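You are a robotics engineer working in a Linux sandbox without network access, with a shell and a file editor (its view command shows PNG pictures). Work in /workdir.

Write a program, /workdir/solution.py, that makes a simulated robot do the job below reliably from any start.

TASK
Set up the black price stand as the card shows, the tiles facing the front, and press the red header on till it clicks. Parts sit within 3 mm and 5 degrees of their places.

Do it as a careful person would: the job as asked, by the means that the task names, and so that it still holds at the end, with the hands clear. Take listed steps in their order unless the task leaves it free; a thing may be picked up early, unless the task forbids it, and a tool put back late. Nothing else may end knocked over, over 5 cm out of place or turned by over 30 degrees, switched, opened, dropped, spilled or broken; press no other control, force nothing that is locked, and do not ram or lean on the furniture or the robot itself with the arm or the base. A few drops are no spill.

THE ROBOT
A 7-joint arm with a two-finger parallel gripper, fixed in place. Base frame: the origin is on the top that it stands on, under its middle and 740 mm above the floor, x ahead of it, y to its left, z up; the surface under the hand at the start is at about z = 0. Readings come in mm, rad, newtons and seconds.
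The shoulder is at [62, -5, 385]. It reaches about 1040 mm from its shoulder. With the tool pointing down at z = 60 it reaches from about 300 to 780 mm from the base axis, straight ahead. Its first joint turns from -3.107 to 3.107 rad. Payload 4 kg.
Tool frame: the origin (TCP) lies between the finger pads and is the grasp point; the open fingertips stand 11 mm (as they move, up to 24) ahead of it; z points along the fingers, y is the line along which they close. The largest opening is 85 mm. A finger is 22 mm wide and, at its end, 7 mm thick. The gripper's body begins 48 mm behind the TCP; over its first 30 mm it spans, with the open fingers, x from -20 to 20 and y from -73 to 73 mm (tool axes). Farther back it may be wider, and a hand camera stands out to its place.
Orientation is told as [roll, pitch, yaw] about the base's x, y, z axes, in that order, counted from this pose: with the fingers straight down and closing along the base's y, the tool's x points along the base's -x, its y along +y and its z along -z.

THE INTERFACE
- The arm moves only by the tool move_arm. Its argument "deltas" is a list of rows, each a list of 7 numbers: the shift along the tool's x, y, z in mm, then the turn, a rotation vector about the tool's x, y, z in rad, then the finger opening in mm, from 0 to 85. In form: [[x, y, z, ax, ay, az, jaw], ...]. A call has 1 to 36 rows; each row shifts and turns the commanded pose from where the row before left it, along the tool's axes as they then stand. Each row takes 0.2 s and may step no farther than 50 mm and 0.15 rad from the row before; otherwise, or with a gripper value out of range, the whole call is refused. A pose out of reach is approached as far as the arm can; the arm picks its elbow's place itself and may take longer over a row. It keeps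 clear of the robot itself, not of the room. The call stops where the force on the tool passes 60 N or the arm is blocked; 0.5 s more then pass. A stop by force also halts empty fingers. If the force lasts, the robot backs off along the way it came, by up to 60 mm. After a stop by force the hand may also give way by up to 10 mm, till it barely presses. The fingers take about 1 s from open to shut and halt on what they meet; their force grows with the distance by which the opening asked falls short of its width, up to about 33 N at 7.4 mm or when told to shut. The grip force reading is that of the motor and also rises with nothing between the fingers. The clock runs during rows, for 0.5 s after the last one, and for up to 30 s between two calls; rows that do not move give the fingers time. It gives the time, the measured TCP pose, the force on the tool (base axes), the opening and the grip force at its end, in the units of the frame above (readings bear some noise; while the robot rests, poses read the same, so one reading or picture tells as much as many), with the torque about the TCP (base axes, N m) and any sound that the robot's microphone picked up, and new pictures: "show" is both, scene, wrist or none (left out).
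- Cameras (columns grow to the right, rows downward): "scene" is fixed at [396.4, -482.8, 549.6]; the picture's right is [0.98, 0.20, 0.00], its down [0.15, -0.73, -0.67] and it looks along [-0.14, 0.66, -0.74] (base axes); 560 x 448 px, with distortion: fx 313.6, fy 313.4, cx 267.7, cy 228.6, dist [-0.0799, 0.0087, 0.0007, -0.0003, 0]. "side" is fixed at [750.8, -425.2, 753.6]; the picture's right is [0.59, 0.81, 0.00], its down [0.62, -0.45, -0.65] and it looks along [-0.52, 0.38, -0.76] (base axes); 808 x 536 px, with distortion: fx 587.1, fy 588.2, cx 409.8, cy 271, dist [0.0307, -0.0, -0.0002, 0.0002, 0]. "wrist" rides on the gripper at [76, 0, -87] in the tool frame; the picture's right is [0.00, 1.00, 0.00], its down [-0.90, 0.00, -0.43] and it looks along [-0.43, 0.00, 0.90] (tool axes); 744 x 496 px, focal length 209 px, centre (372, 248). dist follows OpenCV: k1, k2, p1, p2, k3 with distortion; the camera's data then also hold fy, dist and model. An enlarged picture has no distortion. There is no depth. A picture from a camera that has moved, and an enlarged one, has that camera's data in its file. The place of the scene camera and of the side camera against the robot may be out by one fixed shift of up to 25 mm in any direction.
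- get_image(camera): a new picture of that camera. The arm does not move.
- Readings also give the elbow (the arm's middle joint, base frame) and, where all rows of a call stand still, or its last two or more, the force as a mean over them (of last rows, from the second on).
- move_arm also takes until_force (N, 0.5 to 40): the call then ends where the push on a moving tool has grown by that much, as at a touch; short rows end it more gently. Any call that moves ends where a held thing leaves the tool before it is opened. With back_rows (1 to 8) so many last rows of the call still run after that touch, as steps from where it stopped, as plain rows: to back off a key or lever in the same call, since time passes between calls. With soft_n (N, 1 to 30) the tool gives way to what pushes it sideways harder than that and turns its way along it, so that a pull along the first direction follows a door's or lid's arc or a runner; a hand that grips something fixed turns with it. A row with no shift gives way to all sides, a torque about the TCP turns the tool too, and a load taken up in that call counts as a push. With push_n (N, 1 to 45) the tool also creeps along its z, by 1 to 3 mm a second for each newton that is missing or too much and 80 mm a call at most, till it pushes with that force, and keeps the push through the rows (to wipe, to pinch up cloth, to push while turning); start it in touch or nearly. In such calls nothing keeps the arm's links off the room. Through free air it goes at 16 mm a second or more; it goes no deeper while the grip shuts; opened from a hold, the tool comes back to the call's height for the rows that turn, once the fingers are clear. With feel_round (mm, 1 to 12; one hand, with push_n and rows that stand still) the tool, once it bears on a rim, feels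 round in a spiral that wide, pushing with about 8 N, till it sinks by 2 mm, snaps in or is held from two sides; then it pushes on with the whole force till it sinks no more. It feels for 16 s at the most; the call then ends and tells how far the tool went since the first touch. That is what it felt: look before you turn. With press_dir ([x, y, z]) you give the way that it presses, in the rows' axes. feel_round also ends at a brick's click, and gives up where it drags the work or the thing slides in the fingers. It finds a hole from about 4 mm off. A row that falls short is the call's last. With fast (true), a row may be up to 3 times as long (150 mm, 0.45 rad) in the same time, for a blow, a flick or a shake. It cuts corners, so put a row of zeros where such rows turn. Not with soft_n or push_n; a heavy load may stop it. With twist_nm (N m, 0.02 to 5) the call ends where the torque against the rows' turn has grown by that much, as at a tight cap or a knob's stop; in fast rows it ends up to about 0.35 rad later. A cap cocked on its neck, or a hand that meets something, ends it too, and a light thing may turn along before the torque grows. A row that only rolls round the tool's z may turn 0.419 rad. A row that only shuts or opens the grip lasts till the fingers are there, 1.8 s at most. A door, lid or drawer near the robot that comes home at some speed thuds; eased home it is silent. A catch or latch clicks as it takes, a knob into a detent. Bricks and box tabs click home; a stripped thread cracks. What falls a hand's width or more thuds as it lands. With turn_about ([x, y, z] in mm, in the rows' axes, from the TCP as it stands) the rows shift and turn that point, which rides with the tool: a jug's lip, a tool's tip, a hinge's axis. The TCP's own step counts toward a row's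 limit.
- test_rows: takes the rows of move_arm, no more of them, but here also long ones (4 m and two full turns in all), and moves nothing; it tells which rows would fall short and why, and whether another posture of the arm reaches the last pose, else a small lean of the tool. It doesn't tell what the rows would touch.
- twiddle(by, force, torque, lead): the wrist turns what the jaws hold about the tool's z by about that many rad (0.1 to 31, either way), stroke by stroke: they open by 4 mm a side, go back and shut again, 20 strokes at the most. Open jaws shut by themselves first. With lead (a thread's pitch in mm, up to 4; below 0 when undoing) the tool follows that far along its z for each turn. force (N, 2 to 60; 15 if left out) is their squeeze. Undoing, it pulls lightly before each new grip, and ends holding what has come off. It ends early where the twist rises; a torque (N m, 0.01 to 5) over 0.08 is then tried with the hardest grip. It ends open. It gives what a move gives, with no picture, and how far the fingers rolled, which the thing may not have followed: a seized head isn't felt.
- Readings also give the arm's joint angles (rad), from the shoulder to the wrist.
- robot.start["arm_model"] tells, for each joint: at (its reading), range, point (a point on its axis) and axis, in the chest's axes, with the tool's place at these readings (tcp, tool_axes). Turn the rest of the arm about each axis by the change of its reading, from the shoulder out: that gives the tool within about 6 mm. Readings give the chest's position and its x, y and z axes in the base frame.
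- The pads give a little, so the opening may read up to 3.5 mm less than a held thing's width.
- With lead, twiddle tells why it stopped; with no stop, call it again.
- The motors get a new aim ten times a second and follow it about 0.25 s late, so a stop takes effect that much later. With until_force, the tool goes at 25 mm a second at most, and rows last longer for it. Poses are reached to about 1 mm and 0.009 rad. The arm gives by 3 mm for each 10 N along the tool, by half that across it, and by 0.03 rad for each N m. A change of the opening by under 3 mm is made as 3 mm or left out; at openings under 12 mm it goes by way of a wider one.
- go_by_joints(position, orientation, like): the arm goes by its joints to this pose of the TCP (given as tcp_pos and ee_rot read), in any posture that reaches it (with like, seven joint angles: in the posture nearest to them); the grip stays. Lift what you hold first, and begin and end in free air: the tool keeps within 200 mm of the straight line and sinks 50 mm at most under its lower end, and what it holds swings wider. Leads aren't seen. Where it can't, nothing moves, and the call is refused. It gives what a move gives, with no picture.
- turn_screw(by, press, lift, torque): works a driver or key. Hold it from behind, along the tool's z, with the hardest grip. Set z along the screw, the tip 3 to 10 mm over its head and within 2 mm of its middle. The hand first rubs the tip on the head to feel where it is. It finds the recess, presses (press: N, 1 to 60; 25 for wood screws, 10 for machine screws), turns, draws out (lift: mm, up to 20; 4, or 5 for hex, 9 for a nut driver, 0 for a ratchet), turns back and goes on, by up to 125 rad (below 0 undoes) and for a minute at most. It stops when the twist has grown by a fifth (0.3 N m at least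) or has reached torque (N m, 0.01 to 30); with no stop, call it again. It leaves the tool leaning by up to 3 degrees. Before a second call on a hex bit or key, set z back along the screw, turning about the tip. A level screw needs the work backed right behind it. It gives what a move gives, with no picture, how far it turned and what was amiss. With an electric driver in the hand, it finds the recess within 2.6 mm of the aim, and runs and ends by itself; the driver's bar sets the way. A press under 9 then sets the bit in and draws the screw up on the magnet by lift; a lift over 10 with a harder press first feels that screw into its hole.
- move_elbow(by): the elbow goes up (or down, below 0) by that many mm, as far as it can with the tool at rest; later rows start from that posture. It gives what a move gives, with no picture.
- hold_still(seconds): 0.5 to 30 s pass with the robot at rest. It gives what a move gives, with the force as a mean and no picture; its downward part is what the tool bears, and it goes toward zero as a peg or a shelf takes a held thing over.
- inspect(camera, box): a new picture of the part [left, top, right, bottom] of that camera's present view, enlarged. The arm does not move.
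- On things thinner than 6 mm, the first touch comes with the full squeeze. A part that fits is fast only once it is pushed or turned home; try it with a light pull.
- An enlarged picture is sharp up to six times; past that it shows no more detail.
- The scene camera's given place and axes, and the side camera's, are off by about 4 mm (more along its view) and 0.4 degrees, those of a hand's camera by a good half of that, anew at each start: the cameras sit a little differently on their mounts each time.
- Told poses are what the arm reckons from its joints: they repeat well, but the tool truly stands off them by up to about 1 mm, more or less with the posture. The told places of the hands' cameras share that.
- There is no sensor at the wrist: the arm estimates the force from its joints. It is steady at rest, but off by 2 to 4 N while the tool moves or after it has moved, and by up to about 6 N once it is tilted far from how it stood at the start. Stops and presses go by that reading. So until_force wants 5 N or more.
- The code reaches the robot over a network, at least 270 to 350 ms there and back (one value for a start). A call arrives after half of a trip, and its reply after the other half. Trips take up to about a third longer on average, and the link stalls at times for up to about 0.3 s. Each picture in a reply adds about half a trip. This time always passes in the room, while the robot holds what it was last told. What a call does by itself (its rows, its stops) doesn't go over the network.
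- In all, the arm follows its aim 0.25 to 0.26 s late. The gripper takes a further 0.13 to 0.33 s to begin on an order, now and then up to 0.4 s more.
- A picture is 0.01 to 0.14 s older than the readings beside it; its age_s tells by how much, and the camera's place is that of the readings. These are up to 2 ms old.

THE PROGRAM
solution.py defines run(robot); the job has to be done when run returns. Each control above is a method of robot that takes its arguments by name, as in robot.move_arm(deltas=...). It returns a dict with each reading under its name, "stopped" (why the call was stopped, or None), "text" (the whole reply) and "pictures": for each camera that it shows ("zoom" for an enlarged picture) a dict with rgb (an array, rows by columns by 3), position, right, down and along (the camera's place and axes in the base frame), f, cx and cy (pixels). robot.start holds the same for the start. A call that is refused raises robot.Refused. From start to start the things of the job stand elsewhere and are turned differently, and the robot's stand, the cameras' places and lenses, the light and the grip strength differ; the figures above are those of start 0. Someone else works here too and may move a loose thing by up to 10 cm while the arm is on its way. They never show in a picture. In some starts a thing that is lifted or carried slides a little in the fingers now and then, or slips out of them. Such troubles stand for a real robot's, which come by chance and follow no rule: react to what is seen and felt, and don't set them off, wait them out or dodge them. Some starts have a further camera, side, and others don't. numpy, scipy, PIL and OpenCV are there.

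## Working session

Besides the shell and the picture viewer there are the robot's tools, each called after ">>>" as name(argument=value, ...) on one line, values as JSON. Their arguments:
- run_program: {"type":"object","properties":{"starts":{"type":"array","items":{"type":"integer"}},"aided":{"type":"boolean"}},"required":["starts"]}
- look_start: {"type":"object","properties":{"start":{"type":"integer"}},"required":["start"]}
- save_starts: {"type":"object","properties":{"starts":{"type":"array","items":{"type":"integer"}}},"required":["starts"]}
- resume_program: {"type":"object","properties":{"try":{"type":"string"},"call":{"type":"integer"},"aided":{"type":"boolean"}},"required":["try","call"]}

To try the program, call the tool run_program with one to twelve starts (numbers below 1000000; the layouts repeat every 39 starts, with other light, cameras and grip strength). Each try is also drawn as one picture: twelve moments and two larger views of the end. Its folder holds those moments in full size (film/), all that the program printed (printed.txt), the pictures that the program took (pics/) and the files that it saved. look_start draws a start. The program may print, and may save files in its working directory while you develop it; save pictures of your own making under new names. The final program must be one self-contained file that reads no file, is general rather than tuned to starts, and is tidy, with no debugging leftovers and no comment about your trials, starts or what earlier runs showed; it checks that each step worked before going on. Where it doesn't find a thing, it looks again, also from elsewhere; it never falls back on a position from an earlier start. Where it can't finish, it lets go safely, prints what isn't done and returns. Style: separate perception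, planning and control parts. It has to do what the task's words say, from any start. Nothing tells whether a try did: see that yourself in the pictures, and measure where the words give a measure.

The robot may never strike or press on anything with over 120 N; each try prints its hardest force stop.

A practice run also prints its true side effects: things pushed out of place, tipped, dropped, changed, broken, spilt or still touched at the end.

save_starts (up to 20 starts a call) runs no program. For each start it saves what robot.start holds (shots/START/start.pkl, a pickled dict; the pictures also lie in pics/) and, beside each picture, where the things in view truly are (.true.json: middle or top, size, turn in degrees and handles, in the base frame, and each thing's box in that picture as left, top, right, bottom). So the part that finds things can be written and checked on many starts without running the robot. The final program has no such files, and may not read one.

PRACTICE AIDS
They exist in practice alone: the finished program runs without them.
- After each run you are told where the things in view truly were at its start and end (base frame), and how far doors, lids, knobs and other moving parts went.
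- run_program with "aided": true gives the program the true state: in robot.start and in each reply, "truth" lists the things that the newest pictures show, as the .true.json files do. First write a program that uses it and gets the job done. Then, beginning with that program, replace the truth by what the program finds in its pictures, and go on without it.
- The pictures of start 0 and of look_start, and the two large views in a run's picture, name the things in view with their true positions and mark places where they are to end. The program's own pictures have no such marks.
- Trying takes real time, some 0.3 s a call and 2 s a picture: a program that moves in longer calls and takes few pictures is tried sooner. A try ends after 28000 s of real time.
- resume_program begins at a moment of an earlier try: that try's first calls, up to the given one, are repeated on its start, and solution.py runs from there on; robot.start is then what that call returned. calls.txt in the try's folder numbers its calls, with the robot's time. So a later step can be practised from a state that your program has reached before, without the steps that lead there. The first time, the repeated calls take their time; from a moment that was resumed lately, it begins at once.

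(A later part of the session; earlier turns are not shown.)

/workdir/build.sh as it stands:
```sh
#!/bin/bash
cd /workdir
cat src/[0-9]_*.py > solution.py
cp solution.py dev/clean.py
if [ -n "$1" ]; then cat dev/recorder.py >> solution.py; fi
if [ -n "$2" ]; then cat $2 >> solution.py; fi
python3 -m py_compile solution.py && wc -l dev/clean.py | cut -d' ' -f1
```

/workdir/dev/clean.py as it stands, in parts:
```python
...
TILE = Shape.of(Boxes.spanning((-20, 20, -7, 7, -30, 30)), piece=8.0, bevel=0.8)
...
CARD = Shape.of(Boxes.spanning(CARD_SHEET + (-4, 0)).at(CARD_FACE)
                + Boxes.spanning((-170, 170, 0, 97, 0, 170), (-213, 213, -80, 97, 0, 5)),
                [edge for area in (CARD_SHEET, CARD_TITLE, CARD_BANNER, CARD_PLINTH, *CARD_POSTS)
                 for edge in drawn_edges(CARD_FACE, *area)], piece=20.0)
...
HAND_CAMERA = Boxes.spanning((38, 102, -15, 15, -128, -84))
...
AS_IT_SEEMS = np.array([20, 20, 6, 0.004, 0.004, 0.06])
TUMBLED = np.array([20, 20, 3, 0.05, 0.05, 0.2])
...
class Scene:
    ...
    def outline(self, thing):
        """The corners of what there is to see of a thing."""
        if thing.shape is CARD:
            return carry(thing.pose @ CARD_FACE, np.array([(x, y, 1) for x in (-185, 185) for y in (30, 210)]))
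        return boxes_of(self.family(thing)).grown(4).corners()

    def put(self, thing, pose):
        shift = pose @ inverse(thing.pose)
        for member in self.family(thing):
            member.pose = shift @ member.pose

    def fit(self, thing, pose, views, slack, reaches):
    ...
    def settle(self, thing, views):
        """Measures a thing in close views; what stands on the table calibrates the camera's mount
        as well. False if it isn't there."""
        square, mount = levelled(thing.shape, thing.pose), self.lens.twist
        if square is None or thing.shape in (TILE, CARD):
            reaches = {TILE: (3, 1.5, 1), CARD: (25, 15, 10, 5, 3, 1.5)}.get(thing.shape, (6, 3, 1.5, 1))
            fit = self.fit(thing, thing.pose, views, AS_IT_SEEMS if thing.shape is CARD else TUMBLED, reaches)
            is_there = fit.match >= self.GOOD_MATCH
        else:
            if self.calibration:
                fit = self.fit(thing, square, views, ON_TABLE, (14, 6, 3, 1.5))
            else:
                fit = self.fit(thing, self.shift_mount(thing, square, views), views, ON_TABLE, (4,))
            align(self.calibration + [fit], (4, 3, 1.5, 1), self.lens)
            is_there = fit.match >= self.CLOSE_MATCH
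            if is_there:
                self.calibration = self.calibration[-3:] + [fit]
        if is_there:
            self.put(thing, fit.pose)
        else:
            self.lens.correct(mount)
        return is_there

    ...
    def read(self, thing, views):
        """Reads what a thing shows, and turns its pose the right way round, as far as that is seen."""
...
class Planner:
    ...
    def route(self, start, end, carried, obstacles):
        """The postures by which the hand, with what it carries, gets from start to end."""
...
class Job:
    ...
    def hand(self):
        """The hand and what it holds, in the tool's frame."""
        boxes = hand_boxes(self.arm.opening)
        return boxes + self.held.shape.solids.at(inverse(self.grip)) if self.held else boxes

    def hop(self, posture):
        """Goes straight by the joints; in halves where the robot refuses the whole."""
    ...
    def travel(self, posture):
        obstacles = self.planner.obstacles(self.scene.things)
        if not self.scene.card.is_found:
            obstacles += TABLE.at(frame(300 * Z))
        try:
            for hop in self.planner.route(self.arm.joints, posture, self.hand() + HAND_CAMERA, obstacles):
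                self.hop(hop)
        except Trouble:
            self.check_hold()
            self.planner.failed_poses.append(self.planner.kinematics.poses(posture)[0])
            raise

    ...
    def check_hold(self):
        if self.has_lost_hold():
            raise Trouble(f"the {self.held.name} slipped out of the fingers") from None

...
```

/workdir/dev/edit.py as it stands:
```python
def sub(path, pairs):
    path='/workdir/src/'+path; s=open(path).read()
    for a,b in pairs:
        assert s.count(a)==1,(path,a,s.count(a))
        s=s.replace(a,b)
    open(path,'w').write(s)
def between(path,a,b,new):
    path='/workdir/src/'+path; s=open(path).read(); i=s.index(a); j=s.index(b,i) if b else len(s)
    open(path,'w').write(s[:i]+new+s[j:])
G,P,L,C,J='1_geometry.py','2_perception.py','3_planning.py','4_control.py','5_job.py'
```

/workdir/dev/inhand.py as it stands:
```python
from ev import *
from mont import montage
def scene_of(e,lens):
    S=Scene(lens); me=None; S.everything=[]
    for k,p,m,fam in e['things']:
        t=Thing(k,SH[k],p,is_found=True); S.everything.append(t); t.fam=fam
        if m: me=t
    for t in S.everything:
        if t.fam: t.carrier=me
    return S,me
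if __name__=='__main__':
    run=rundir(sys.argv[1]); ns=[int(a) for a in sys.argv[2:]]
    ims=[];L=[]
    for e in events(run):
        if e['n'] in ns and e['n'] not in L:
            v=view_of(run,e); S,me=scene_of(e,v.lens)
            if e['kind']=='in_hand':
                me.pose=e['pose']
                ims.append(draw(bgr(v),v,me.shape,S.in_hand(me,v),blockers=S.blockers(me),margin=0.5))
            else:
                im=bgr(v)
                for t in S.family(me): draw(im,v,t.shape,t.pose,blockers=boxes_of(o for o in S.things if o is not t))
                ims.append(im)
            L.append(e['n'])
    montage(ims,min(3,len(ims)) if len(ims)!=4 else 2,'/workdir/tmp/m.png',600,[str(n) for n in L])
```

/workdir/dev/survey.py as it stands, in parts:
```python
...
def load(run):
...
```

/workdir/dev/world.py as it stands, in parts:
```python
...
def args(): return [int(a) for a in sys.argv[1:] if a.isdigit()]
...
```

```bash
cd /workdir/dev && python3 - <<'E'
from edit import *
sub(P,[('''        if square is None or thing.shape in (TILE, CARD):
            reaches = {TILE: (3, 1.5, 1), CARD: (25, 15, 10, 5, 3, 1.5)}.get(thing.shape, (6, 3, 1.5, 1))
            fit = self.fit(thing, thing.pose, views, AS_IT_SEEMS if thing.shape is CARD else TUMBLED, reaches)
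            is_there = fit.match >= self.GOOD_MATCH
''','''        if thing.shape is CARD:
            fit = max((self.fit(thing, thing.pose, views, AS_IT_SEEMS, (*wide, 10, 5, 3, 1.5))
                       for wide in ((25, 15), (18, 18), (10,))), key=lambda fit: fit.match)
            is_there = fit.match >= self.GOOD_MATCH
        elif square is None or thing.shape is TILE:
            reaches = (3, 1.5, 1) if thing.shape is TILE else (6, 3, 1.5, 1)
            fit = self.fit(thing, thing.pose, views, TUMBLED, reaches)
            is_there = fit.match >= self.GOOD_MATCH
''')])
sub(J,[('''            for hop in self.planner.route(self.arm.joints, posture, self.hand() + HAND_CAMERA, obstacles):
                self.hop(hop)
''','''            for hop in self.planner.route(self.arm.joints, posture, self.hand() + HAND_CAMERA, obstacles):
                self.hop(hop)
                self.check_hold()
''')])
E
cd .. && ./build.sh dev && cd dev && sed -n 1,60p survey.py && time OMP_NUM_THREADS=1 python3 survey.py 022,023 0
```

```text
1812
from inhand import *
import copy,re
from multiprocessing import Pool
def runs(prefixes):
    return [r for r in sorted(glob.glob('/workdir/runs/0*_*')) if os.path.exists(r+'/rec.pkl') and r.split('/')[-1][:3] in prefixes]
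def load(run):
    ev=events(run); st=[e for e in ev if e['kind']=='settle']
    first_pick=min([e['n'] for e in ev if e['kind']=='confirm'] or [9999])
    st=[e for e in st if e['n']<first_pick]
    true_tw=[e for e in ev if e['n']>=first_pick][0]['lens']
    calls=[l.split() for l in open(run+'/calls.txt')]
    over=[int(c[0]) for c in calls if c[3]=='get_image'][:3]
    p0=pic_of(run,over[0]); e0=st[0]
    told=inverse(e0['tools'][0])@camera_pose(pic_of(run,e0['ns'][0]))
    truth={}
    for e in st+[e for e in ev if e['n']==first_pick]:
        for t in e['truth'] or []: truth.setdefault((t['name'],round(t['centre'][0]/40),round(t['centre'][1]/40)),t)
    close=[]
    for e in st:
        if len(e['ns'])<=2: close.append((e['shape'],e['pose'],[pic_of(run,n) for n in e['ns']]))
    return dict(name=run[-11:],told=told,true=told@frame(true_tw[:3],true_tw[3:]),over=[pic_of(run,n) for n in over],close=close,truth=list(truth.values()))
def world(d,err):
    p=d['over'][0]; lens=Lens(p,camera_pose(p)@inverse(d['told']))
    def V(p):
        l0=copy.copy(lens); l0.told=d['told']
        v=View(p,l0,hand_boxes(85)); v.lens=lens; return v
    if err is not None:
        lens.told=d['true']@inverse(frame(err[:3],err[3:])); lens.correct(np.zeros(6))
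    return lens,V
def truth_of(d,thing,pose):
    key={STAND:'stand',HOLDER:'holder',HEADER:'header',CARD:'card'}[thing.shape]
    ts=[t for t in d['truth'] if key in t['name']]
    if not ts: return np.nan,np.nan
    t=min(ts,key=lambda t:np.linalg.norm(pose[:2,3]-t['centre'][:2]))
    yaw=(np.degrees(np.arctan2(pose[1,0],pose[0,0]))-t['yaw']+90)%180-90
    if thing.shape is HEADER and abs(pose[2,3]-t['centre'][2])>4: return 99,yaw
    return np.linalg.norm(pose[:2,3]-t['centre'][:2]),yaw
def replay(args):
    run,seed=args
    d=load(run); rng=np.random.default_rng([seed,int(run.split('start')[1])])
    err=None if seed==0 else rng.normal(0,1,6)*[2.5,2.5,4.5,0.005,0.005,0.005]
    lens,V=world(d,err); S=Scene(lens); views=[V(p) for p in d['over']]
    search=Search(views,views[-1].tool[:3,3],600,6,ROBOT_BASE); out=[]
    for thing in S.missing:
        merits=[]
        fit0=S.fit
        cands=S.standing_candidates(thing,search)
        res='nocand'
        for k,pose in enumerate(cands[:3]):
            cl=[c for c in d['close'] if SH[c[0]] is thing.shape and np.linalg.norm(c[1][:2,3]-pose[:2,3])<30]
            if not cl: res='false'; continue
            S.put(thing,pose); thing.is_found=True
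            if thing.shape is HOLDER:
                for t in S.family(thing)[1:]: t.glyphs,t.is_read=[],False
            vs=[V(p) for p in cl[0][2]]
            ok=S.settle(thing,vs)
            if ok:
                S.read(thing,vs); e,y=truth_of(d,thing,thing.pose)
                res='ok' if thing.is_read and (not e>(12 if thing.shape is CARD else 2.6)) else 'bad(%d %.1f %.1f)'%(thing.is_read,e,y)
                if k: res+='@%d'%k
022_start22 0 [0. 0. 0.] ['ok', 'ok', 'ok', 'ok', 'nocand'] 0.98 [0.31 0.58 0.62]
022_start23 0 [0. 0. 0.] ['ok', 'ok', 'ok', 'ok', 'nocand'] 0.97 [0.16 0.93 0.72]
023_start30 0 [0. 0. 0.] ['ok', 'ok', 'ok', 'ok', 'ok@1'] 0.97 [ 0. -0. -0.]
3 of 23 [[0.03 0.04 0.02]
 [0.15 0.49 0.07]]
real	1m37.940s
user	3m6.904s
sys	0m1.837s
```

>>> run_program(starts=[133,134,135,136,137,138,139,140,141,142,143,144])

```text
start 133: the program ran to its end; ended at 609 s after 212 calls; force stops 0; side effects: none; picture: runs/027_start133/film.png
truly, at the start (base frame, mm): price stand middle [370.0, -191.0, 42.0], turned -8.0 degrees; currency tile middle [607.0, -178.0, 39.0], turned -161.0 degrees; number two tile middle [650.0, -79.0, 39.0], turned -161.0 degrees; number six tile middle [154.0, -183.0, 39.0], turned -180.0 degrees; number two tile middle [83.0, -263.0, 39.0], turned -180.0 degrees; sale header middle [334.0, -284.0, 11.0], turned 1.0 degrees; number nine tile middle [582.0, -102.0, 39.0], turned -161.0 degrees; number three tile middle [675.0, -155.0, 39.0], turned -161.0 degrees; tile holder middle [628.0, -129.0, 9.0], turned -161.0 degrees; price change card middle [332.0, -443.0, 133.0], turned -176.0 degrees
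truly, at the end (base frame, mm): price stand middle [409.0, -133.0, 42.0], turned -9.0 degrees; currency tile middle [341.0, -122.0, 43.0], turned -9.0 degrees; number two tile middle [387.0, -129.0, 43.0], turned -9.0 degrees; number six tile middle [432.0, -136.0, 43.0], turned -9.0 degrees; number two tile middle [477.0, -143.0, 43.0], turned -9.0 degrees; sale header middle [409.0, -133.0, 92.0], turned -9.0 degrees; number nine tile middle [581.0, -102.0, 39.0], turned -161.0 degrees; price change card middle [332.0, -443.0, 133.0], turned -176.0 degrees; number nine tile middle [155.0, -262.0, 39.0], turned -180.0 degrees; tile holder middle [628.0, -129.0, 9.0], turned -161.0 degrees; number three tile middle [675.0, -155.0, 39.0], turned -161.0 degrees; tile holder middle [119.0, -223.0, 9.0], turned -180.0 degrees; number four tile middle [82.0, -183.0, 39.0], turned -180.0 degrees
Trying again, as the tile slipped out of the fingers.
Trying again, as the tile slipped out of the fingers.
The price stand is set up as the card shows, and the header has clicked on.
calls 212 cpu 61 MB 422

start 134: the program ran to its end; ended at 326 s after 138 calls; force stops 0; side effects: none; picture: runs/027_start134/film.png
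truly, at the start (base frame, mm): price stand middle [385.0, -207.0, 42.0], turned 162.0 degrees; currency tile middle [631.0, -160.0, 39.0], turned 171.0 degrees; number two tile middle [715.0, -93.0, 39.0], turned 171.0 degrees; number six tile middle [174.0, -175.0, 39.0], turned -169.0 degrees; number two tile middle [119.0, -267.0, 39.0], turned -169.0 degrees; sale header middle [366.0, -320.0, 18.0], turned -180.0 degrees; price change card middle [351.0, -481.0, 133.0], turned 173.0 degrees; number nine tile middle [190.0, -253.0, 39.0], turned -169.0 degrees; tile holder middle [147.0, -221.0, 9.0], turned -169.0 degrees; number four tile middle [104.0, -188.0, 39.0], turned -169.0 degrees
truly, at the end (base frame, mm): price stand middle [385.0, -207.0, 42.0], turned 162.0 degrees; currency tile middle [450.0, -228.0, 43.0], turned 162.0 degrees; number two tile middle [406.0, -214.0, 43.0], turned 162.0 degrees; number six tile middle [363.0, -200.0, 43.0], turned 162.0 degrees; number two tile middle [319.0, -185.0, 43.0], turned 162.0 degrees; sale header middle [385.0, -207.0, 92.0], turned 162.0 degrees; number nine tile middle [190.0, -253.0, 39.0], turned -169.0 degrees; number nine tile middle [644.0, -82.0, 39.0], turned 171.0 degrees; tile holder middle [673.0, -127.0, 9.0], turned 171.0 degrees; tile holder middle [147.0, -221.0, 9.0], turned -169.0 degrees; number three tile middle [702.0, -172.0, 39.0], turned 171.0 degrees; number four tile middle [104.0, -188.0, 39.0], turned -169.0 degrees; price change card middle [351.0, -481.0, 133.0], turned 173.0 degrees
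The price stand is set up as the card shows, and the header has clicked on.
calls 138 cpu 23 MB 302

start 135: the program ran to its end; ended at 375 s after 138 calls; force stops 0; side effects: none; picture: runs/027_start135/film.png
truly, at the start (base frame, mm): price stand middle [353.0, 252.0, 42.0], turned 3.0 degrees; currency tile middle [98.0, 330.0, 39.0], turned -22.0 degrees; number two tile middle [2.0, 282.0, 39.0], turned -22.0 degrees; number six tile middle [588.0, 272.0, 39.0], turned -35.0 degrees; number two tile middle [693.0, 296.0, 39.0], turned -35.0 degrees; sale header middle [337.0, 351.0, 18.0], turned 0.0 degrees; price change card middle [411.0, 540.0, 133.0], turned 7.0 degrees; number nine tile middle [68.0, 255.0, 39.0], turned -22.0 degrees; number three tile middle [31.0, 357.0, 39.0], turned -22.0 degrees; tile holder middle [50.0, 306.0, 9.0], turned -22.0 degrees; number nine tile middle [634.0, 338.0, 39.0], turned -35.0 degrees
truly, at the end (base frame, mm): price stand middle [353.0, 252.0, 42.0], turned 3.0 degrees; currency tile middle [285.0, 249.0, 43.0], turned 3.0 degrees; number two tile middle [331.0, 251.0, 43.0], turned 3.0 degrees; number six tile middle [376.0, 253.0, 43.0], turned 3.0 degrees; number two tile middle [422.0, 255.0, 43.0], turned 3.0 degrees; sale header middle [353.0, 252.0, 92.0], turned 3.0 degrees; price change card middle [411.0, 540.0, 133.0], turned 7.0 degrees; number nine tile middle [68.0, 255.0, 39.0], turned -22.0 degrees; number nine tile middle [634.0, 338.0, 39.0], turned -35.0 degrees; number four tile middle [647.0, 231.0, 39.0], turned -35.0 degrees; tile holder middle [641.0, 284.0, 9.0], turned -35.0 degrees; tile holder middle [50.0, 306.0, 9.0], turned -22.0 degrees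; number three tile middle [31.0, 357.0, 39.0], turned -22.0 degrees
The price stand is set up as the card shows, and the header has clicked on.
calls 138 cpu 24 MB 293

start 136: the program ran to its end; ended at 514 s after 200 calls; force stops 0; side effects: none; picture: runs/027_start136/film.png
truly, at the start (base frame, mm): price stand middle [343.0, -174.0, 42.0], turned 179.0 degrees; currency tile middle [596.0, -192.0, 39.0], turned 167.0 degrees; number two tile middle [684.0, -130.0, 39.0], turned 167.0 degrees; number six tile middle [143.0, -162.0, 39.0], turned -162.0 degrees; number two tile middle [99.0, -260.0, 39.0], turned -162.0 degrees; sale header middle [406.0, -247.0, 11.0], turned 0.0 degrees; number nine tile middle [614.0, -114.0, 39.0], turned 167.0 degrees; number three tile middle [666.0, -208.0, 39.0], turned 167.0 degrees; tile holder middle [640.0, -161.0, 9.0], turned 167.0 degrees
truly, at the end (base frame, mm): price stand middle [343.0, -174.0, 42.0], turned 179.0 degrees; currency tile middle [412.0, -175.0, 43.0], turned 179.0 degrees; number two tile middle [366.0, -174.0, 43.0], turned 179.0 degrees; number six tile middle [321.0, -173.0, 43.0], turned 179.0 degrees; number two tile middle [274.0, -172.0, 43.0], turned 179.0 degrees; sale header middle [343.0, -174.0, 92.0], turned -1.0 degrees; number nine tile middle [168.0, -238.0, 39.0], turned -162.0 degrees; tile holder middle [121.0, -211.0, 9.0], turned -162.0 degrees; number four tile middle [75.0, -184.0, 39.0], turned -162.0 degrees; price change card middle [236.0, -455.0, 133.0], turned -180.0 degrees; number nine tile middle [614.0, -114.0, 39.0], turned 167.0 degrees; tile holder middle [640.0, -161.0, 9.0], turned 167.0 degrees; number three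 tile middle [666.0, -208.0, 39.0], turned 167.0 degrees
Trying again, as the header is not where it was.
The price stand is set up as the card shows, and the header has clicked on.
calls 200 cpu 61 MB 452

start 137: the program ran to its end; ended at 378 s after 140 calls; force stops 0; side effects: none; picture: runs/027_start137/film.png
truly, at the start (base frame, mm): price stand middle [249.0, 457.0, 42.0], turned -87.0 degrees; currency tile middle [208.0, 658.0, 39.0], turned -117.0 degrees; number two tile middle [169.0, 758.0, 39.0], turned -117.0 degrees; number six tile middle [250.0, 174.0, 39.0], turned -82.0 degrees; number two tile middle [339.0, 114.0, 39.0], turned -82.0 degrees; sale header middle [350.0, 487.0, 18.0], turned -86.0 degrees; number nine tile middle [137.0, 694.0, 39.0], turned -117.0 degrees
truly, at the end (base frame, mm): price stand middle [251.0, 457.0, 42.0], turned -87.0 degrees; currency tile middle [247.0, 526.0, 43.0], turned -86.0 degrees; number two tile middle [254.0, 388.0, 43.0], turned -87.0 degrees; number six tile middle [252.0, 435.0, 43.0], turned -87.0 degrees; number two tile middle [250.0, 480.0, 43.0], turned -88.0 degrees; sale header middle [251.0, 457.0, 92.0], turned -87.0 degrees; number nine tile middle [329.0, 185.0, 39.0], turned -82.0 degrees; number nine tile middle [137.0, 694.0, 39.0], turned -117.0 degrees; tile holder middle [294.0, 144.0, 9.0], turned -82.0 degrees; number four tile middle [259.0, 103.0, 39.0], turned -82.0 degrees; number three tile middle [241.0, 722.0, 39.0], turned -117.0 degrees; tile holder middle [189.0, 708.0, 9.0], turned -117.0 degrees; price change card middle [529.0, 538.0, 133.0], turned -96.0 degrees
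The price stand is set up as the card shows, and the header has clicked on.
calls 140 cpu 24 MB 293

start 138: the program ran to its end; ended at 580 s after 203 calls; force stops 0; side effects: none; picture: runs/027_start138/film.png
truly, at the start (base frame, mm): price stand middle [335.0, -161.0, 42.0], turned 175.0 degrees; currency tile middle [612.0, -292.0, 39.0], turned 171.0 degrees; number two tile middle [696.0, -224.0, 39.0], turned 171.0 degrees; number six tile middle [104.0, -230.0, 39.0], turned 151.0 degrees; number two tile middle [2.0, -265.0, 39.0], turned 151.0 degrees; sale header middle [431.0, -287.0, 11.0], turned -14.0 degrees; price change card middle [375.0, -457.0, 133.0], turned 178.0 degrees; number nine tile middle [65.0, -300.0, 39.0], turned 151.0 degrees; tile holder middle [53.0, -247.0, 9.0], turned 151.0 degrees; number four tile middle [41.0, -195.0, 39.0], turned 151.0 degrees
truly, at the end (base frame, mm): price stand middle [335.0, -161.0, 42.0], turned 175.0 degrees; currency tile middle [404.0, -167.0, 43.0], turned 175.0 degrees; number two tile middle [359.0, -163.0, 43.0], turned 175.0 degrees; number six tile middle [313.0, -159.0, 43.0], turned 175.0 degrees; number two tile middle [267.0, -155.0, 43.0], turned 175.0 degrees; sale header middle [335.0, -161.0, 92.0], turned -5.0 degrees; number nine tile middle [625.0, -213.0, 39.0], turned 171.0 degrees; number four tile middle [41.0, -195.0, 39.0], turned 151.0 degrees; tile holder middle [53.0, -247.0, 9.0], turned 151.0 degrees
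Trying again, as the tile slipped out of the fingers.
The price stand is set up as the card shows, and the header has clicked on.
calls 203 cpu 71 MB 433

start 139: the program ran to its end; ended at 400 s after 151 calls; force stops 0; side effects: none; picture: runs/027_start139/film.png
truly, at the start (base frame, mm): price stand middle [313.0, 384.0, 42.0], turned 107.0 degrees; currency tile middle [294.0, 140.0, 39.0], turned 82.0 degrees; number two tile middle [363.0, 57.0, 39.0], turned 82.0 degrees; number six tile middle [356.0, 619.0, 39.0], turned 121.0 degrees; number two tile middle [250.0, 639.0, 39.0], turned 121.0 degrees; sale header middle [181.0, 373.0, 18.0], turned 84.0 degrees; price change card middle [13.0, 454.0, 133.0], turned 87.0 degrees; number nine tile middle [287.0, 578.0, 39.0], turned 121.0 degrees; tile holder middle [303.0, 629.0, 9.0], turned 121.0 degrees; number four tile middle [319.0, 681.0, 39.0], turned 121.0 degrees
truly, at the end (base frame, mm): price stand middle [313.0, 386.0, 42.0], turned 107.0 degrees; currency tile middle [332.0, 320.0, 43.0], turned 107.0 degrees; number two tile middle [319.0, 364.0, 43.0], turned 106.0 degrees; number six tile middle [306.0, 408.0, 43.0], turned 106.0 degrees; number two tile middle [293.0, 452.0, 43.0], turned 106.0 degrees; sale header middle [313.0, 386.0, 92.0], turned 107.0 degrees; number nine tile middle [287.0, 578.0, 39.0], turned 121.0 degrees; tile holder middle [303.0, 629.0, 9.0], turned 121.0 degrees; number nine tile middle [373.0, 129.0, 39.0], turned 82.0 degrees; number four tile middle [319.0, 681.0, 39.0], turned 121.0 degrees; tile holder middle [329.0, 98.0, 9.0], turned 82.0 degrees; price change card middle [13.0, 454.0, 133.0], turned 87.0 degrees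; number three tile middle [284.0, 68.0, 39.0], turned 82.0 degrees
Trying again, as the stand was not found.
The price stand is set up as the card shows, and the header has clicked on.
calls 151 cpu 23 MB 297

start 140: the program ran to its end; ended at 310 s after 137 calls; force stops 0; side effects: none; picture: runs/027_start140/film.png
truly, at the start (base frame, mm): price stand middle [506.0, 74.0, 42.0], turned 21.0 degrees; currency tile middle [310.0, -43.0, 39.0], turned 64.0 degrees; number two tile middle [351.0, -142.0, 39.0], turned 64.0 degrees; number six tile middle [720.0, 224.0, 39.0], turned 20.0 degrees; number two tile middle [759.0, 324.0, 39.0], turned 20.0 degrees; sale header middle [406.0, 142.0, 18.0], turned 48.0 degrees; price change card middle [299.0, 262.0, 133.0], turned 42.0 degrees; number nine tile middle [382.0, -78.0, 39.0], turned 64.0 degrees; tile holder middle [330.0, -93.0, 9.0], turned 64.0 degrees; number three tile middle [278.0, -108.0, 39.0], turned 64.0 degrees; number nine tile middle [692.0, 299.0, 39.0], turned 20.0 degrees; tile holder middle [740.0, 274.0, 9.0], turned 20.0 degrees; number four tile middle [787.0, 249.0, 39.0], turned 20.0 degrees
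truly, at the end (base frame, mm): price stand middle [506.0, 74.0, 42.0], turned 21.0 degrees; currency tile middle [442.0, 49.0, 43.0], turned 21.0 degrees; number two tile middle [485.0, 66.0, 43.0], turned 21.0 degrees; number six tile middle [527.0, 82.0, 43.0], turned 20.0 degrees; number two tile middle [570.0, 98.0, 43.0], turned 21.0 degrees; sale header middle [506.0, 74.0, 92.0], turned 21.0 degrees; number nine tile middle [382.0, -78.0, 39.0], turned 64.0 degrees; tile holder middle [330.0, -93.0, 9.0], turned 64.0 degrees; number three tile middle [278.0, -108.0, 39.0], turned 64.0 degrees; price change card middle [299.0, 262.0, 133.0], turned 42.0 degrees; number nine tile middle [692.0, 299.0, 39.0], turned 20.0 degrees; number four tile middle [787.0, 249.0, 39.0], turned 20.0 degrees; tile holder middle [740.0, 274.0, 9.0], turned 20.0 degrees
The price stand is set up as the card shows, and the header has clicked on.
calls 137 cpu 23 MB 293

start 141: the program ran to its end; ended at 320 s after 138 calls; force stops 0; side effects: none; picture: runs/027_start141/film.png
truly, at the start (base frame, mm): price stand middle [291.0, 450.0, 42.0], turned -96.0 degrees; currency tile middle [381.0, 645.0, 39.0], turned -101.0 degrees; number two tile middle [317.0, 732.0, 39.0], turned -101.0 degrees; number six tile middle [259.0, 245.0, 39.0], turned -108.0 degrees; number two tile middle [314.0, 152.0, 39.0], turned -108.0 degrees; sale header middle [382.0, 438.0, 18.0], turned -96.0 degrees; number nine tile middle [303.0, 661.0, 39.0], turned -101.0 degrees
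truly, at the end (base frame, mm): price stand middle [291.0, 450.0, 42.0], turned -96.0 degrees; currency tile middle [298.0, 519.0, 43.0], turned -95.0 degrees; number two tile middle [293.0, 473.0, 43.0], turned -95.0 degrees; number six tile middle [289.0, 428.0, 43.0], turned -96.0 degrees; number two tile middle [285.0, 382.0, 43.0], turned -96.0 degrees; sale header middle [291.0, 450.0, 92.0], turned -96.0 degrees; number nine tile middle [303.0, 661.0, 39.0], turned -101.0 degrees; price change card middle [559.0, 439.0, 133.0], turned -88.0 degrees; number nine tile middle [336.0, 221.0, 39.0], turned -108.0 degrees; tile holder middle [349.0, 689.0, 9.0], turned -101.0 degrees; tile holder middle [287.0, 198.0, 9.0], turned -108.0 degrees; number four tile middle [238.0, 176.0, 39.0], turned -108.0 degrees; number three tile middle [395.0, 716.0, 39.0], turned -101.0 degrees
The price stand is set up as the card shows, and the header has clicked on.
calls 138 cpu 22 MB 293

start 142: the program ran to its end; ended at 388 s after 159 calls; force stops 0; side effects: none; picture: runs/027_start142/film.png
truly, at the start (base frame, mm): price stand middle [356.0, -247.0, 42.0], turned -172.0 degrees; currency tile middle [578.0, -212.0, 39.0], turned 170.0 degrees; number two tile middle [662.0, -146.0, 39.0], turned 170.0 degrees; number six tile middle [77.0, -234.0, 39.0], turned -169.0 degrees; number two tile middle [22.0, -326.0, 39.0], turned -169.0 degrees; sale header middle [350.0, -330.0, 18.0], turned 180.0 degrees; price change card middle [451.0, -476.0, 133.0], turned 177.0 degrees; number three tile middle [649.0, -224.0, 39.0], turned 170.0 degrees; number nine tile middle [591.0, -134.0, 39.0], turned 170.0 degrees; tile holder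 middle [620.0, -179.0, 9.0], turned 170.0 degrees; number nine tile middle [93.0, -312.0, 39.0], turned -169.0 degrees
truly, at the end (base frame, mm): price stand middle [356.0, -247.0, 42.0], turned -172.0 degrees; currency tile middle [424.0, -237.0, 43.0], turned -172.0 degrees; number two tile middle [379.0, -244.0, 43.0], turned -172.0 degrees; number six tile middle [333.0, -250.0, 43.0], turned -172.0 degrees; number two tile middle [287.0, -256.0, 43.0], turned -172.0 degrees; sale header middle [356.0, -247.0, 92.0], turned 8.0 degrees; price change card middle [451.0, -476.0, 133.0], turned 177.0 degrees; number nine tile middle [591.0, -134.0, 39.0], turned 170.0 degrees; number nine tile middle [93.0, -312.0, 39.0], turned -169.0 degrees; tile holder middle [620.0, -179.0, 9.0], turned 170.0 degrees; number three tile middle [649.0, -224.0, 39.0], turned 170.0 degrees; tile holder middle [50.0, -280.0, 9.0], turned -169.0 degrees; number four tile middle [7.0, -248.0, 39.0], turned -169.0 degrees
Trying again, as the header is not where it was.
The price stand is set up as the card shows, and the header has clicked on.
calls 159 cpu 30 MB 462

start 143: the program ran to its end; ended at 325 s after 139 calls; force stops 0; side effects: none; picture: runs/027_start143/film.png
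truly, at the start (base frame, mm): price stand middle [317.0, 39.0, 42.0], turned -162.0 degrees; currency tile middle [456.0, 203.0, 39.0], turned -150.0 degrees; number two tile middle [478.0, 308.0, 39.0], turned -150.0 degrees; number six tile middle [192.0, -130.0, 39.0], turned -134.0 degrees; number two tile middle [199.0, -238.0, 39.0], turned -134.0 degrees; sale header middle [410.0, -56.0, 18.0], turned -135.0 degrees; number three tile middle [518.0, 239.0, 39.0], turned -150.0 degrees; number nine tile middle [416.0, 272.0, 39.0], turned -150.0 degrees; tile holder middle [467.0, 256.0, 9.0], turned -150.0 degrees; price change card middle [599.0, -68.0, 133.0], turned -130.0 degrees
truly, at the end (base frame, mm): price stand middle [317.0, 39.0, 42.0], turned -162.0 degrees; currency tile middle [382.0, 60.0, 43.0], turned -162.0 degrees; number two tile middle [338.0, 46.0, 43.0], turned -162.0 degrees; number six tile middle [295.0, 31.0, 43.0], turned -162.0 degrees; number two tile middle [251.0, 17.0, 43.0], turned -162.0 degrees; sale header middle [317.0, 39.0, 92.0], turned -162.0 degrees; number nine tile middle [416.0, 272.0, 39.0], turned -150.0 degrees; tile holder middle [467.0, 256.0, 9.0], turned -150.0 degrees; number three tile middle [518.0, 239.0, 39.0], turned -150.0 degrees; number nine tile middle [249.0, -186.0, 39.0], turned -134.0 degrees; price change card middle [599.0, -68.0, 133.0], turned -130.0 degrees; number four tile middle [141.0, -182.0, 39.0], turned -134.0 degrees; tile holder middle [195.0, -184.0, 9.0], turned -134.0 degrees
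The price stand is set up as the card shows, and the header has clicked on.
calls 139 cpu 21 MB 302

start 144: the program ran to its end; ended at 481 s after 181 calls; force stops 0; side effects: none; picture: runs/027_start144/film.png
truly, at the start (base frame, mm): price stand middle [326.0, 38.0, 42.0], turned -135.0 degrees; currency tile middle [516.0, 235.0, 39.0], turned -132.0 degrees; number two tile middle [504.0, 342.0, 39.0], turned -132.0 degrees; number six tile middle [147.0, -111.0, 39.0], turned -127.0 degrees; number two tile middle [168.0, -217.0, 39.0], turned -127.0 degrees; sale header middle [399.0, -10.0, 18.0], turned -139.0 degrees; price change card middle [452.0, -159.0, 133.0], turned -133.0 degrees; number nine tile middle [211.0, -159.0, 39.0], turned -127.0 degrees
truly, at the end (base frame, mm): price stand middle [325.0, 38.0, 42.0], turned -135.0 degrees; currency tile middle [374.0, 87.0, 43.0], turned -135.0 degrees; number two tile middle [276.0, -10.0, 43.0], turned -135.0 degrees; number six tile middle [309.0, 22.0, 43.0], turned -135.0 degrees; number two tile middle [342.0, 54.0, 43.0], turned -135.0 degrees; sale header middle [325.0, 38.0, 92.0], turned -135.0 degrees; number nine tile middle [456.0, 288.0, 39.0], turned -132.0 degrees; tile holder middle [510.0, 289.0, 9.0], turned -132.0 degrees; number three tile middle [564.0, 289.0, 39.0], turned -132.0 degrees; number nine tile middle [211.0, -159.0, 39.0], turned -127.0 degrees; price change card middle [452.0, -159.0, 133.0], turned -133.0 degrees; tile holder middle [158.0, -164.0, 9.0], turned -127.0 degrees; number four tile middle [104.0, -169.0, 39.0], turned -127.0 degrees
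The price stand is set up as the card shows, and the header has clicked on.
calls 181 cpu 58 MB 294
```

View /workdir/runs/027_start133/film.png

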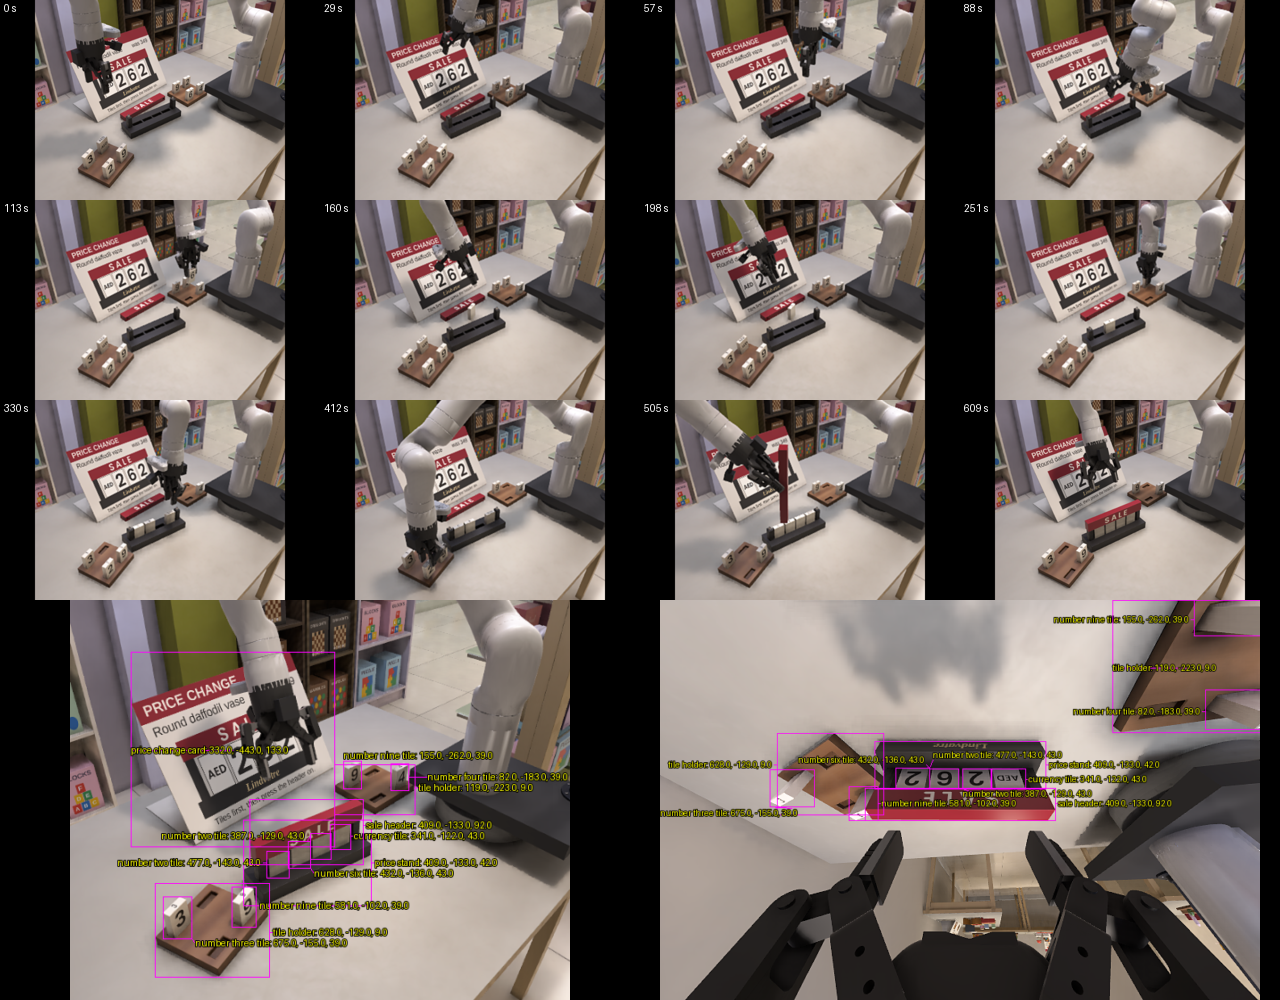

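```bash
cd /workdir && grep -n "RECOVER\|HEARD" runs/027_start1{33,36,38,42,44}/trace.txt | cut -c1-220; grep -c . runs/027_start133/trace.txt
```

```text
runs/027_start133/trace.txt:64:[ 37]     go_by_joints {} [ 350.8 -208.7  163.4] F [-0.7 -1.2 -1.8] w 0.0 STOP the held thing left the tool; the commanded pose is now the measured one HEARD thud
runs/027_start133/trace.txt:65:[ 37] RECOVER the tile slipped out of the fingers
runs/027_start133/trace.txt:209:[125] RECOVER the tile slipped out of the fingers
runs/027_start133/trace.txt:353:[207]     move_arm {'until_force': 30} [ 410.9 -132.4  133.9] F [-1.   0.1 -1.5] w 0.0 STOP stopped in row 18: the force on the tool changed by as much as was asked; the commanded pose now
runs/027_start136/trace.txt:271:[150] RECOVER the header is not where it was
runs/027_start136/trace.txt:337:[195]     move_arm {'until_force': 30} [ 342.8 -173.2  134.1] F [ 0.5 -1.2  2.9] w 0.0 STOP stopped in row 18: the force on the tool changed by as much as was asked; the commanded pose now
runs/027_start138/trace.txt:197:[113] RECOVER the tile slipped out of the fingers
runs/027_start138/trace.txt:347:[198]     move_arm {'until_force': 30} [ 336.4 -161.   134.5] F [0.7 0.1 1.7] w 0.0 STOP stopped in row 17: the force on the tool changed by as much as was asked; the commanded pose now li
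runs/027_start142/trace.txt:214:[116] RECOVER the header is not where it was
runs/027_start142/trace.txt:272:[154]     move_arm {'until_force': 30} [ 355.1 -248.8  134.1] F [ 0.3 -0.9  1.2] w 0.0 STOP stopped in row 18: the force on the tool changed by as much as was asked; the commanded pose now
runs/027_start144/trace.txt:314:[176]     move_arm {'until_force': 30} [324.3  38.4 133.9] F [-2.  -0.4  0.9] w 0.0 STOP stopped in row 16: the force on the tool changed by as much as was asked; the commanded pose now li
371
```

>>> look_start(start=133)

```text
time: 0.0
tcp_pos: [580.4, -201.1, 260.7]
ee_rot: [0.0, -0.002, -0.002]
force: [0.0, 0.0, 0.0]
wrist_torque: [0.0, 0.0, 0.0]
gripper_width: 85.1
grasp_force: 0.0
joint angles: [0.009, 0.784, 0.73, 1.326, -0.525, 1.223, -2.393]
elbow: [360.0, -5.0, 680.1]
chest position: [0.2, 0.0, 384.8]
chest axes: [[1.0, -0.0004, 0.0], [0.0004, 1.0, 0.0], [0.0, 0.0, 1.0]]
pictures: runs/028_start133/pics/000_scene.png, runs/028_start133/pics/000_wrist.png, runs/028_start133/pics/000_side.png
```

View /workdir/runs/028_start133/pics/000_side.png

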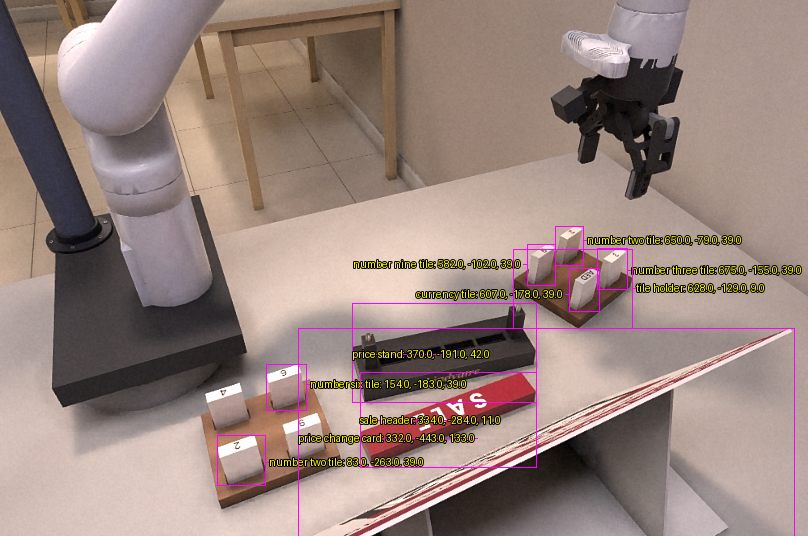

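```bash
cd /workdir && ls shots | head -50 | tr '\n' ' '; python3 - <<'E'
import json,glob
for f in sorted(glob.glob('/workdir/shots/16/pics/*.true.json')+glob.glob('/workdir/shots/16/*.true.json'))[:1]:
    d=json.load(open(f))
    for t in (d if isinstance(d,list) else d.get('things',d)): print(t)
E
```

```text
0 1 10 11 12 13 14 15 16 17 18 19 2 20 21 22 23 24 25 26 27 28 3 30 31 32 33 34 35 36 37 38 4 5 6 7 8 9 {'name': 'price stand', 'centre': [370.0, -191.0, 42.0], 'size': [240.0, 75.0, 84.0], 'yaw': -8.0, 'tilt': 0, 'foot_top_z': [0.0, 84.0], 'box': [215, 241, 350, 341]}
{'name': 'currency tile', 'centre': [607.0, -178.0, 39.0], 'size': [40.0, 14.0, 60.0], 'yaw': -161.0, 'tilt': 0, 'foot_top_z': [9.0, 69.0], 'box': [358, 208, 375, 240]}
{'name': 'number two tile', 'centre': [650.0, -79.0, 39.0], 'size': [40.0, 14.0, 60.0], 'yaw': -161.0, 'tilt': 0, 'foot_top_z': [9.0, 69.0], 'box': [336, 182, 350, 212]}
{'name': 'number six tile', 'centre': [154.0, -183.0, 39.0], 'size': [40.0, 14.0, 60.0], 'yaw': -180.0, 'tilt': 0, 'foot_top_z': [9.0, 69.0], 'box': [162, 321, 193, 363]}
{'name': 'number two tile', 'centre': [83.0, -263.0, 39.0], 'size': [40.0, 14.0, 60.0], 'yaw': -180.0, 'tilt': 0, 'foot_top_z': [9.0, 69.0], 'box': [147, 382, 183, 428]}
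{'name': 'sale header', 'centre': [334.0, -284.0, 11.0], 'size': [228.0, 22.0, 36.0], 'yaw': 1.0, 'tilt': 90, 'foot_top_z': [0.0, 22.0], 'box': [247, 291, 361, 385]}
{'name': 'number nine tile', 'centre': [582.0, -102.0, 39.0], 'size': [40.0, 14.0, 60.0], 'yaw': -161.0, 'tilt': 0, 'foot_top_z': [9.0, 69.0], 'box': [322, 197, 338, 229]}
```

```bash
cd /workdir && for n in 100 110 115 120; do echo -n "$n: "; awk -v n=$n 'length>n' dev/clean.py | wc -l; done; awk 'length>110 {print FILENAME":"FNR": "length}' src/*.py | tr '\n' ' '; python3 -m pyflakes dev/clean.py 2>&1 | head; python3 - <<'E'
import ast,re,collections
s=open('/workdir/dev/clean.py').read()
t=ast.parse(s)
names=set()
for n in ast.walk(t):
    if isinstance(n,(ast.FunctionDef,ast.ClassDef)): names.add(n.name)
    if isinstance(n,ast.Name) and isinstance(n.ctx,ast.Store): names.add(n.id)
    if isinstance(n,ast.Attribute) and isinstance(n.ctx,ast.Store): names.add(n.attr)
    if isinstance(n,ast.arg): names.add(n.arg)
print([n for n in names if len(re.findall(r'\b'+re.escape(n)+r'\b',s))<2])
# unused locals
for f in ast.walk(t):
    if isinstance(f,ast.FunctionDef):
        st={n.id for n in ast.walk(f) if isinstance(n,ast.Name) and isinstance(n.ctx,ast.Store)}|{a.arg for a in f.args.args}
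        ld={n.id for n in ast.walk(f) if isinstance(n,ast.Name) and isinstance(n.ctx,ast.Load)}
        if st-ld-{'_','self','cls'}: print(f.name,st-ld-{'_','self','cls'})
print([f.name for f in ast.walk(t) if isinstance(f,(ast.FunctionDef,ast.ClassDef)) and not ast.get_docstring(f) and f.end_lineno-f.lineno>7])
E
```

```text
100: 109
110: 26
115: 16
120: 5
src/1_geometry.py:247: 112 src/2_perception.py:228: 116 src/2_perception.py:229: 117 src/2_perception.py:241: 115 src/2_perception.py:282: 116 src/2_perception.py:365: 118 src/2_perception.py:369: 113 src/2_perception.py:370: 118 src/2_perception.py:536: 111 src/2_perception.py:537: 116 src/2_perception.py:567: 111 src/2_perception.py:601: 111 src/2_perception.py:619: 121 src/3_planning.py:79: 114 src/3_planning.py:272: 118 src/3_planning.py:276: 117 src/3_planning.py:333: 123 src/3_planning.py:342: 119 src/3_planning.py:344: 124 src/4_control.py:17: 116 src/4_control.py:41: 113 src/5_job.py:80: 121 src/5_job.py:129: 122 src/5_job.py:233: 111 src/5_job.py:250: 113 src/5_job.py:359: 117 
python3.13: No module named pyflakes
['run', '__add__']
glyph_in {'count'}
peaks {'score'}
['Thing', 'Planner', 'Job', 'of', '__init__', 'visible_pieces', '__init__', 'of', '__init__', 'travel', 'pick', 'work']
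```

```bash
cd /workdir && awk 'length>110 {print FILENAME":"FNR":"$0}' src/*.py
```

```text
src/1_geometry.py:247:    return Boxes.spanning((-11, 11, gap, gap + 7, tip - 38, tip), (-8, 8, gap + 7, gap + 14, tip - 45, tip - 3))
src/2_perception.py:228:            alike = np.abs((self.way(*ends.swapaxes(0, 1)) - way + self.WAYS / 2) % self.WAYS - self.WAYS / 2) < 0.9
src/2_perception.py:229:            drawn = cv2.polylines(np.ones(distances.shape, np.uint8), ends[alike].round().astype(np.int32), False, 0)
src/2_perception.py:241:        return 1 / (1 + np.minimum(distances * self.view.local(points)[..., 2] / self.view.f / tolerance, 99) ** 2)
src/2_perception.py:282:    poses = poses[(poses[:, 2, 3] - np.abs(poses[:, 2, :3]) @ half > -5) & ~known.grown(3).contain(poses[:, :3, 3])]
src/2_perception.py:365:        steps = np.linalg.norm(profiles[:, 2:] - profiles[:, :-2], axis=2) * np.maximum(20 * pixel / span, 1)[:, None]
src/2_perception.py:369:        centres, width = (self.expected(merits, by_shape, span, reach), 6) if reach > 3 else (np.array([18]), 18)
src/2_perception.py:370:        best = np.arange(len(pieces)), (merits * np.exp(-((np.arange(37) - centres[:, None]) / width) ** 2)).argmax(1)
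src/2_perception.py:536:        self.card, self.stand, self.header, *self.holders = (Thing(name, shape, np.eye(4)) for name, shape in (
src/2_perception.py:537:            ("card", CARD), ("stand", STAND), ("header", HEADER), ("tile holder", HOLDER), ("tile holder", HOLDER)))
src/2_perception.py:567:            return carry(thing.pose @ CARD_FACE, np.array([(x, y, 1) for x in (-185, 185) for y in (30, 210)]))
src/2_perception.py:601:        return [pose for merit, pose in sorted(found, key=lambda entry: -entry[0]) if merit > self.LEAST_MERIT]
src/2_perception.py:619:        slopes = np.vstack([np.hstack([np.eye(3, 2), -view.camera[:3, :3]]) for view in views] + [0.1 * np.eye(3, 5, 2)])
src/3_planning.py:79:        return 2 * ramp(room, 0.35, 0.04).sum(1) + 3 * ramp(joints[:, 3], 0.8, 0.3) + 8 * ramp(off_mast, 175, 100)
src/3_planning.py:272:                gaps[free] = np.minimum(gaps[free], self.gaps((tools + share * (end - tools))[free], hand, obstacles))
src/3_planning.py:276:        """What each grip costs with the thing at this pose: by its lean, by want of room and by the arm's strain."""
src/3_planning.py:333:        for good_enough, (poses, to_go) in zip((REGRIP_COST + 4, 26, 34, np.inf), self.destinations(shape, goals, others)):
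src/3_planning.py:342:            strains, postures = self.chains(np.hstack([self.stations(shape, end, grips.poses[[row]]) for end in ends]))
src/3_planning.py:344:                return Move(totals.flat[choice], grips.poses[row], grips.widths[row], goal, postures[0, 0], postures[2, -1])
src/4_control.py:17:        self.pose = frame(reply["tcp_pos"], Rotation.from_euler("xyz", reply["ee_rot"]).as_rotvec()) @ POINTING_DOWN
src/4_control.py:41:        count = int(np.clip(np.ceil(max(np.linalg.norm(way[:3, 3]) / step, np.linalg.norm(turn) / 0.05)), 1, 36))
src/5_job.py:80:                return self.travel(self.planner.viewpoint(points, side, self.arm.joints, self.hand(), self.scene.things))
src/5_job.py:129:        for posture in self.planner.overview(self.azimuth + (0, 0.6, -0.6, 1.2, -1.2)[self.attempt % 5], self.arm.joints):
src/5_job.py:233:        """After a trouble: gets the hand into free air, and looks which things have gone from their places."""
src/5_job.py:250:                while self.seats and (lost := [thing for thing in self.scene.missing if thing is not self.held]):
src/5_job.py:359:        return f"{len(SLOTS) - tiles} of the tiles still to be set, the header {'is' if is_on else 'not'} pressed on"
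```

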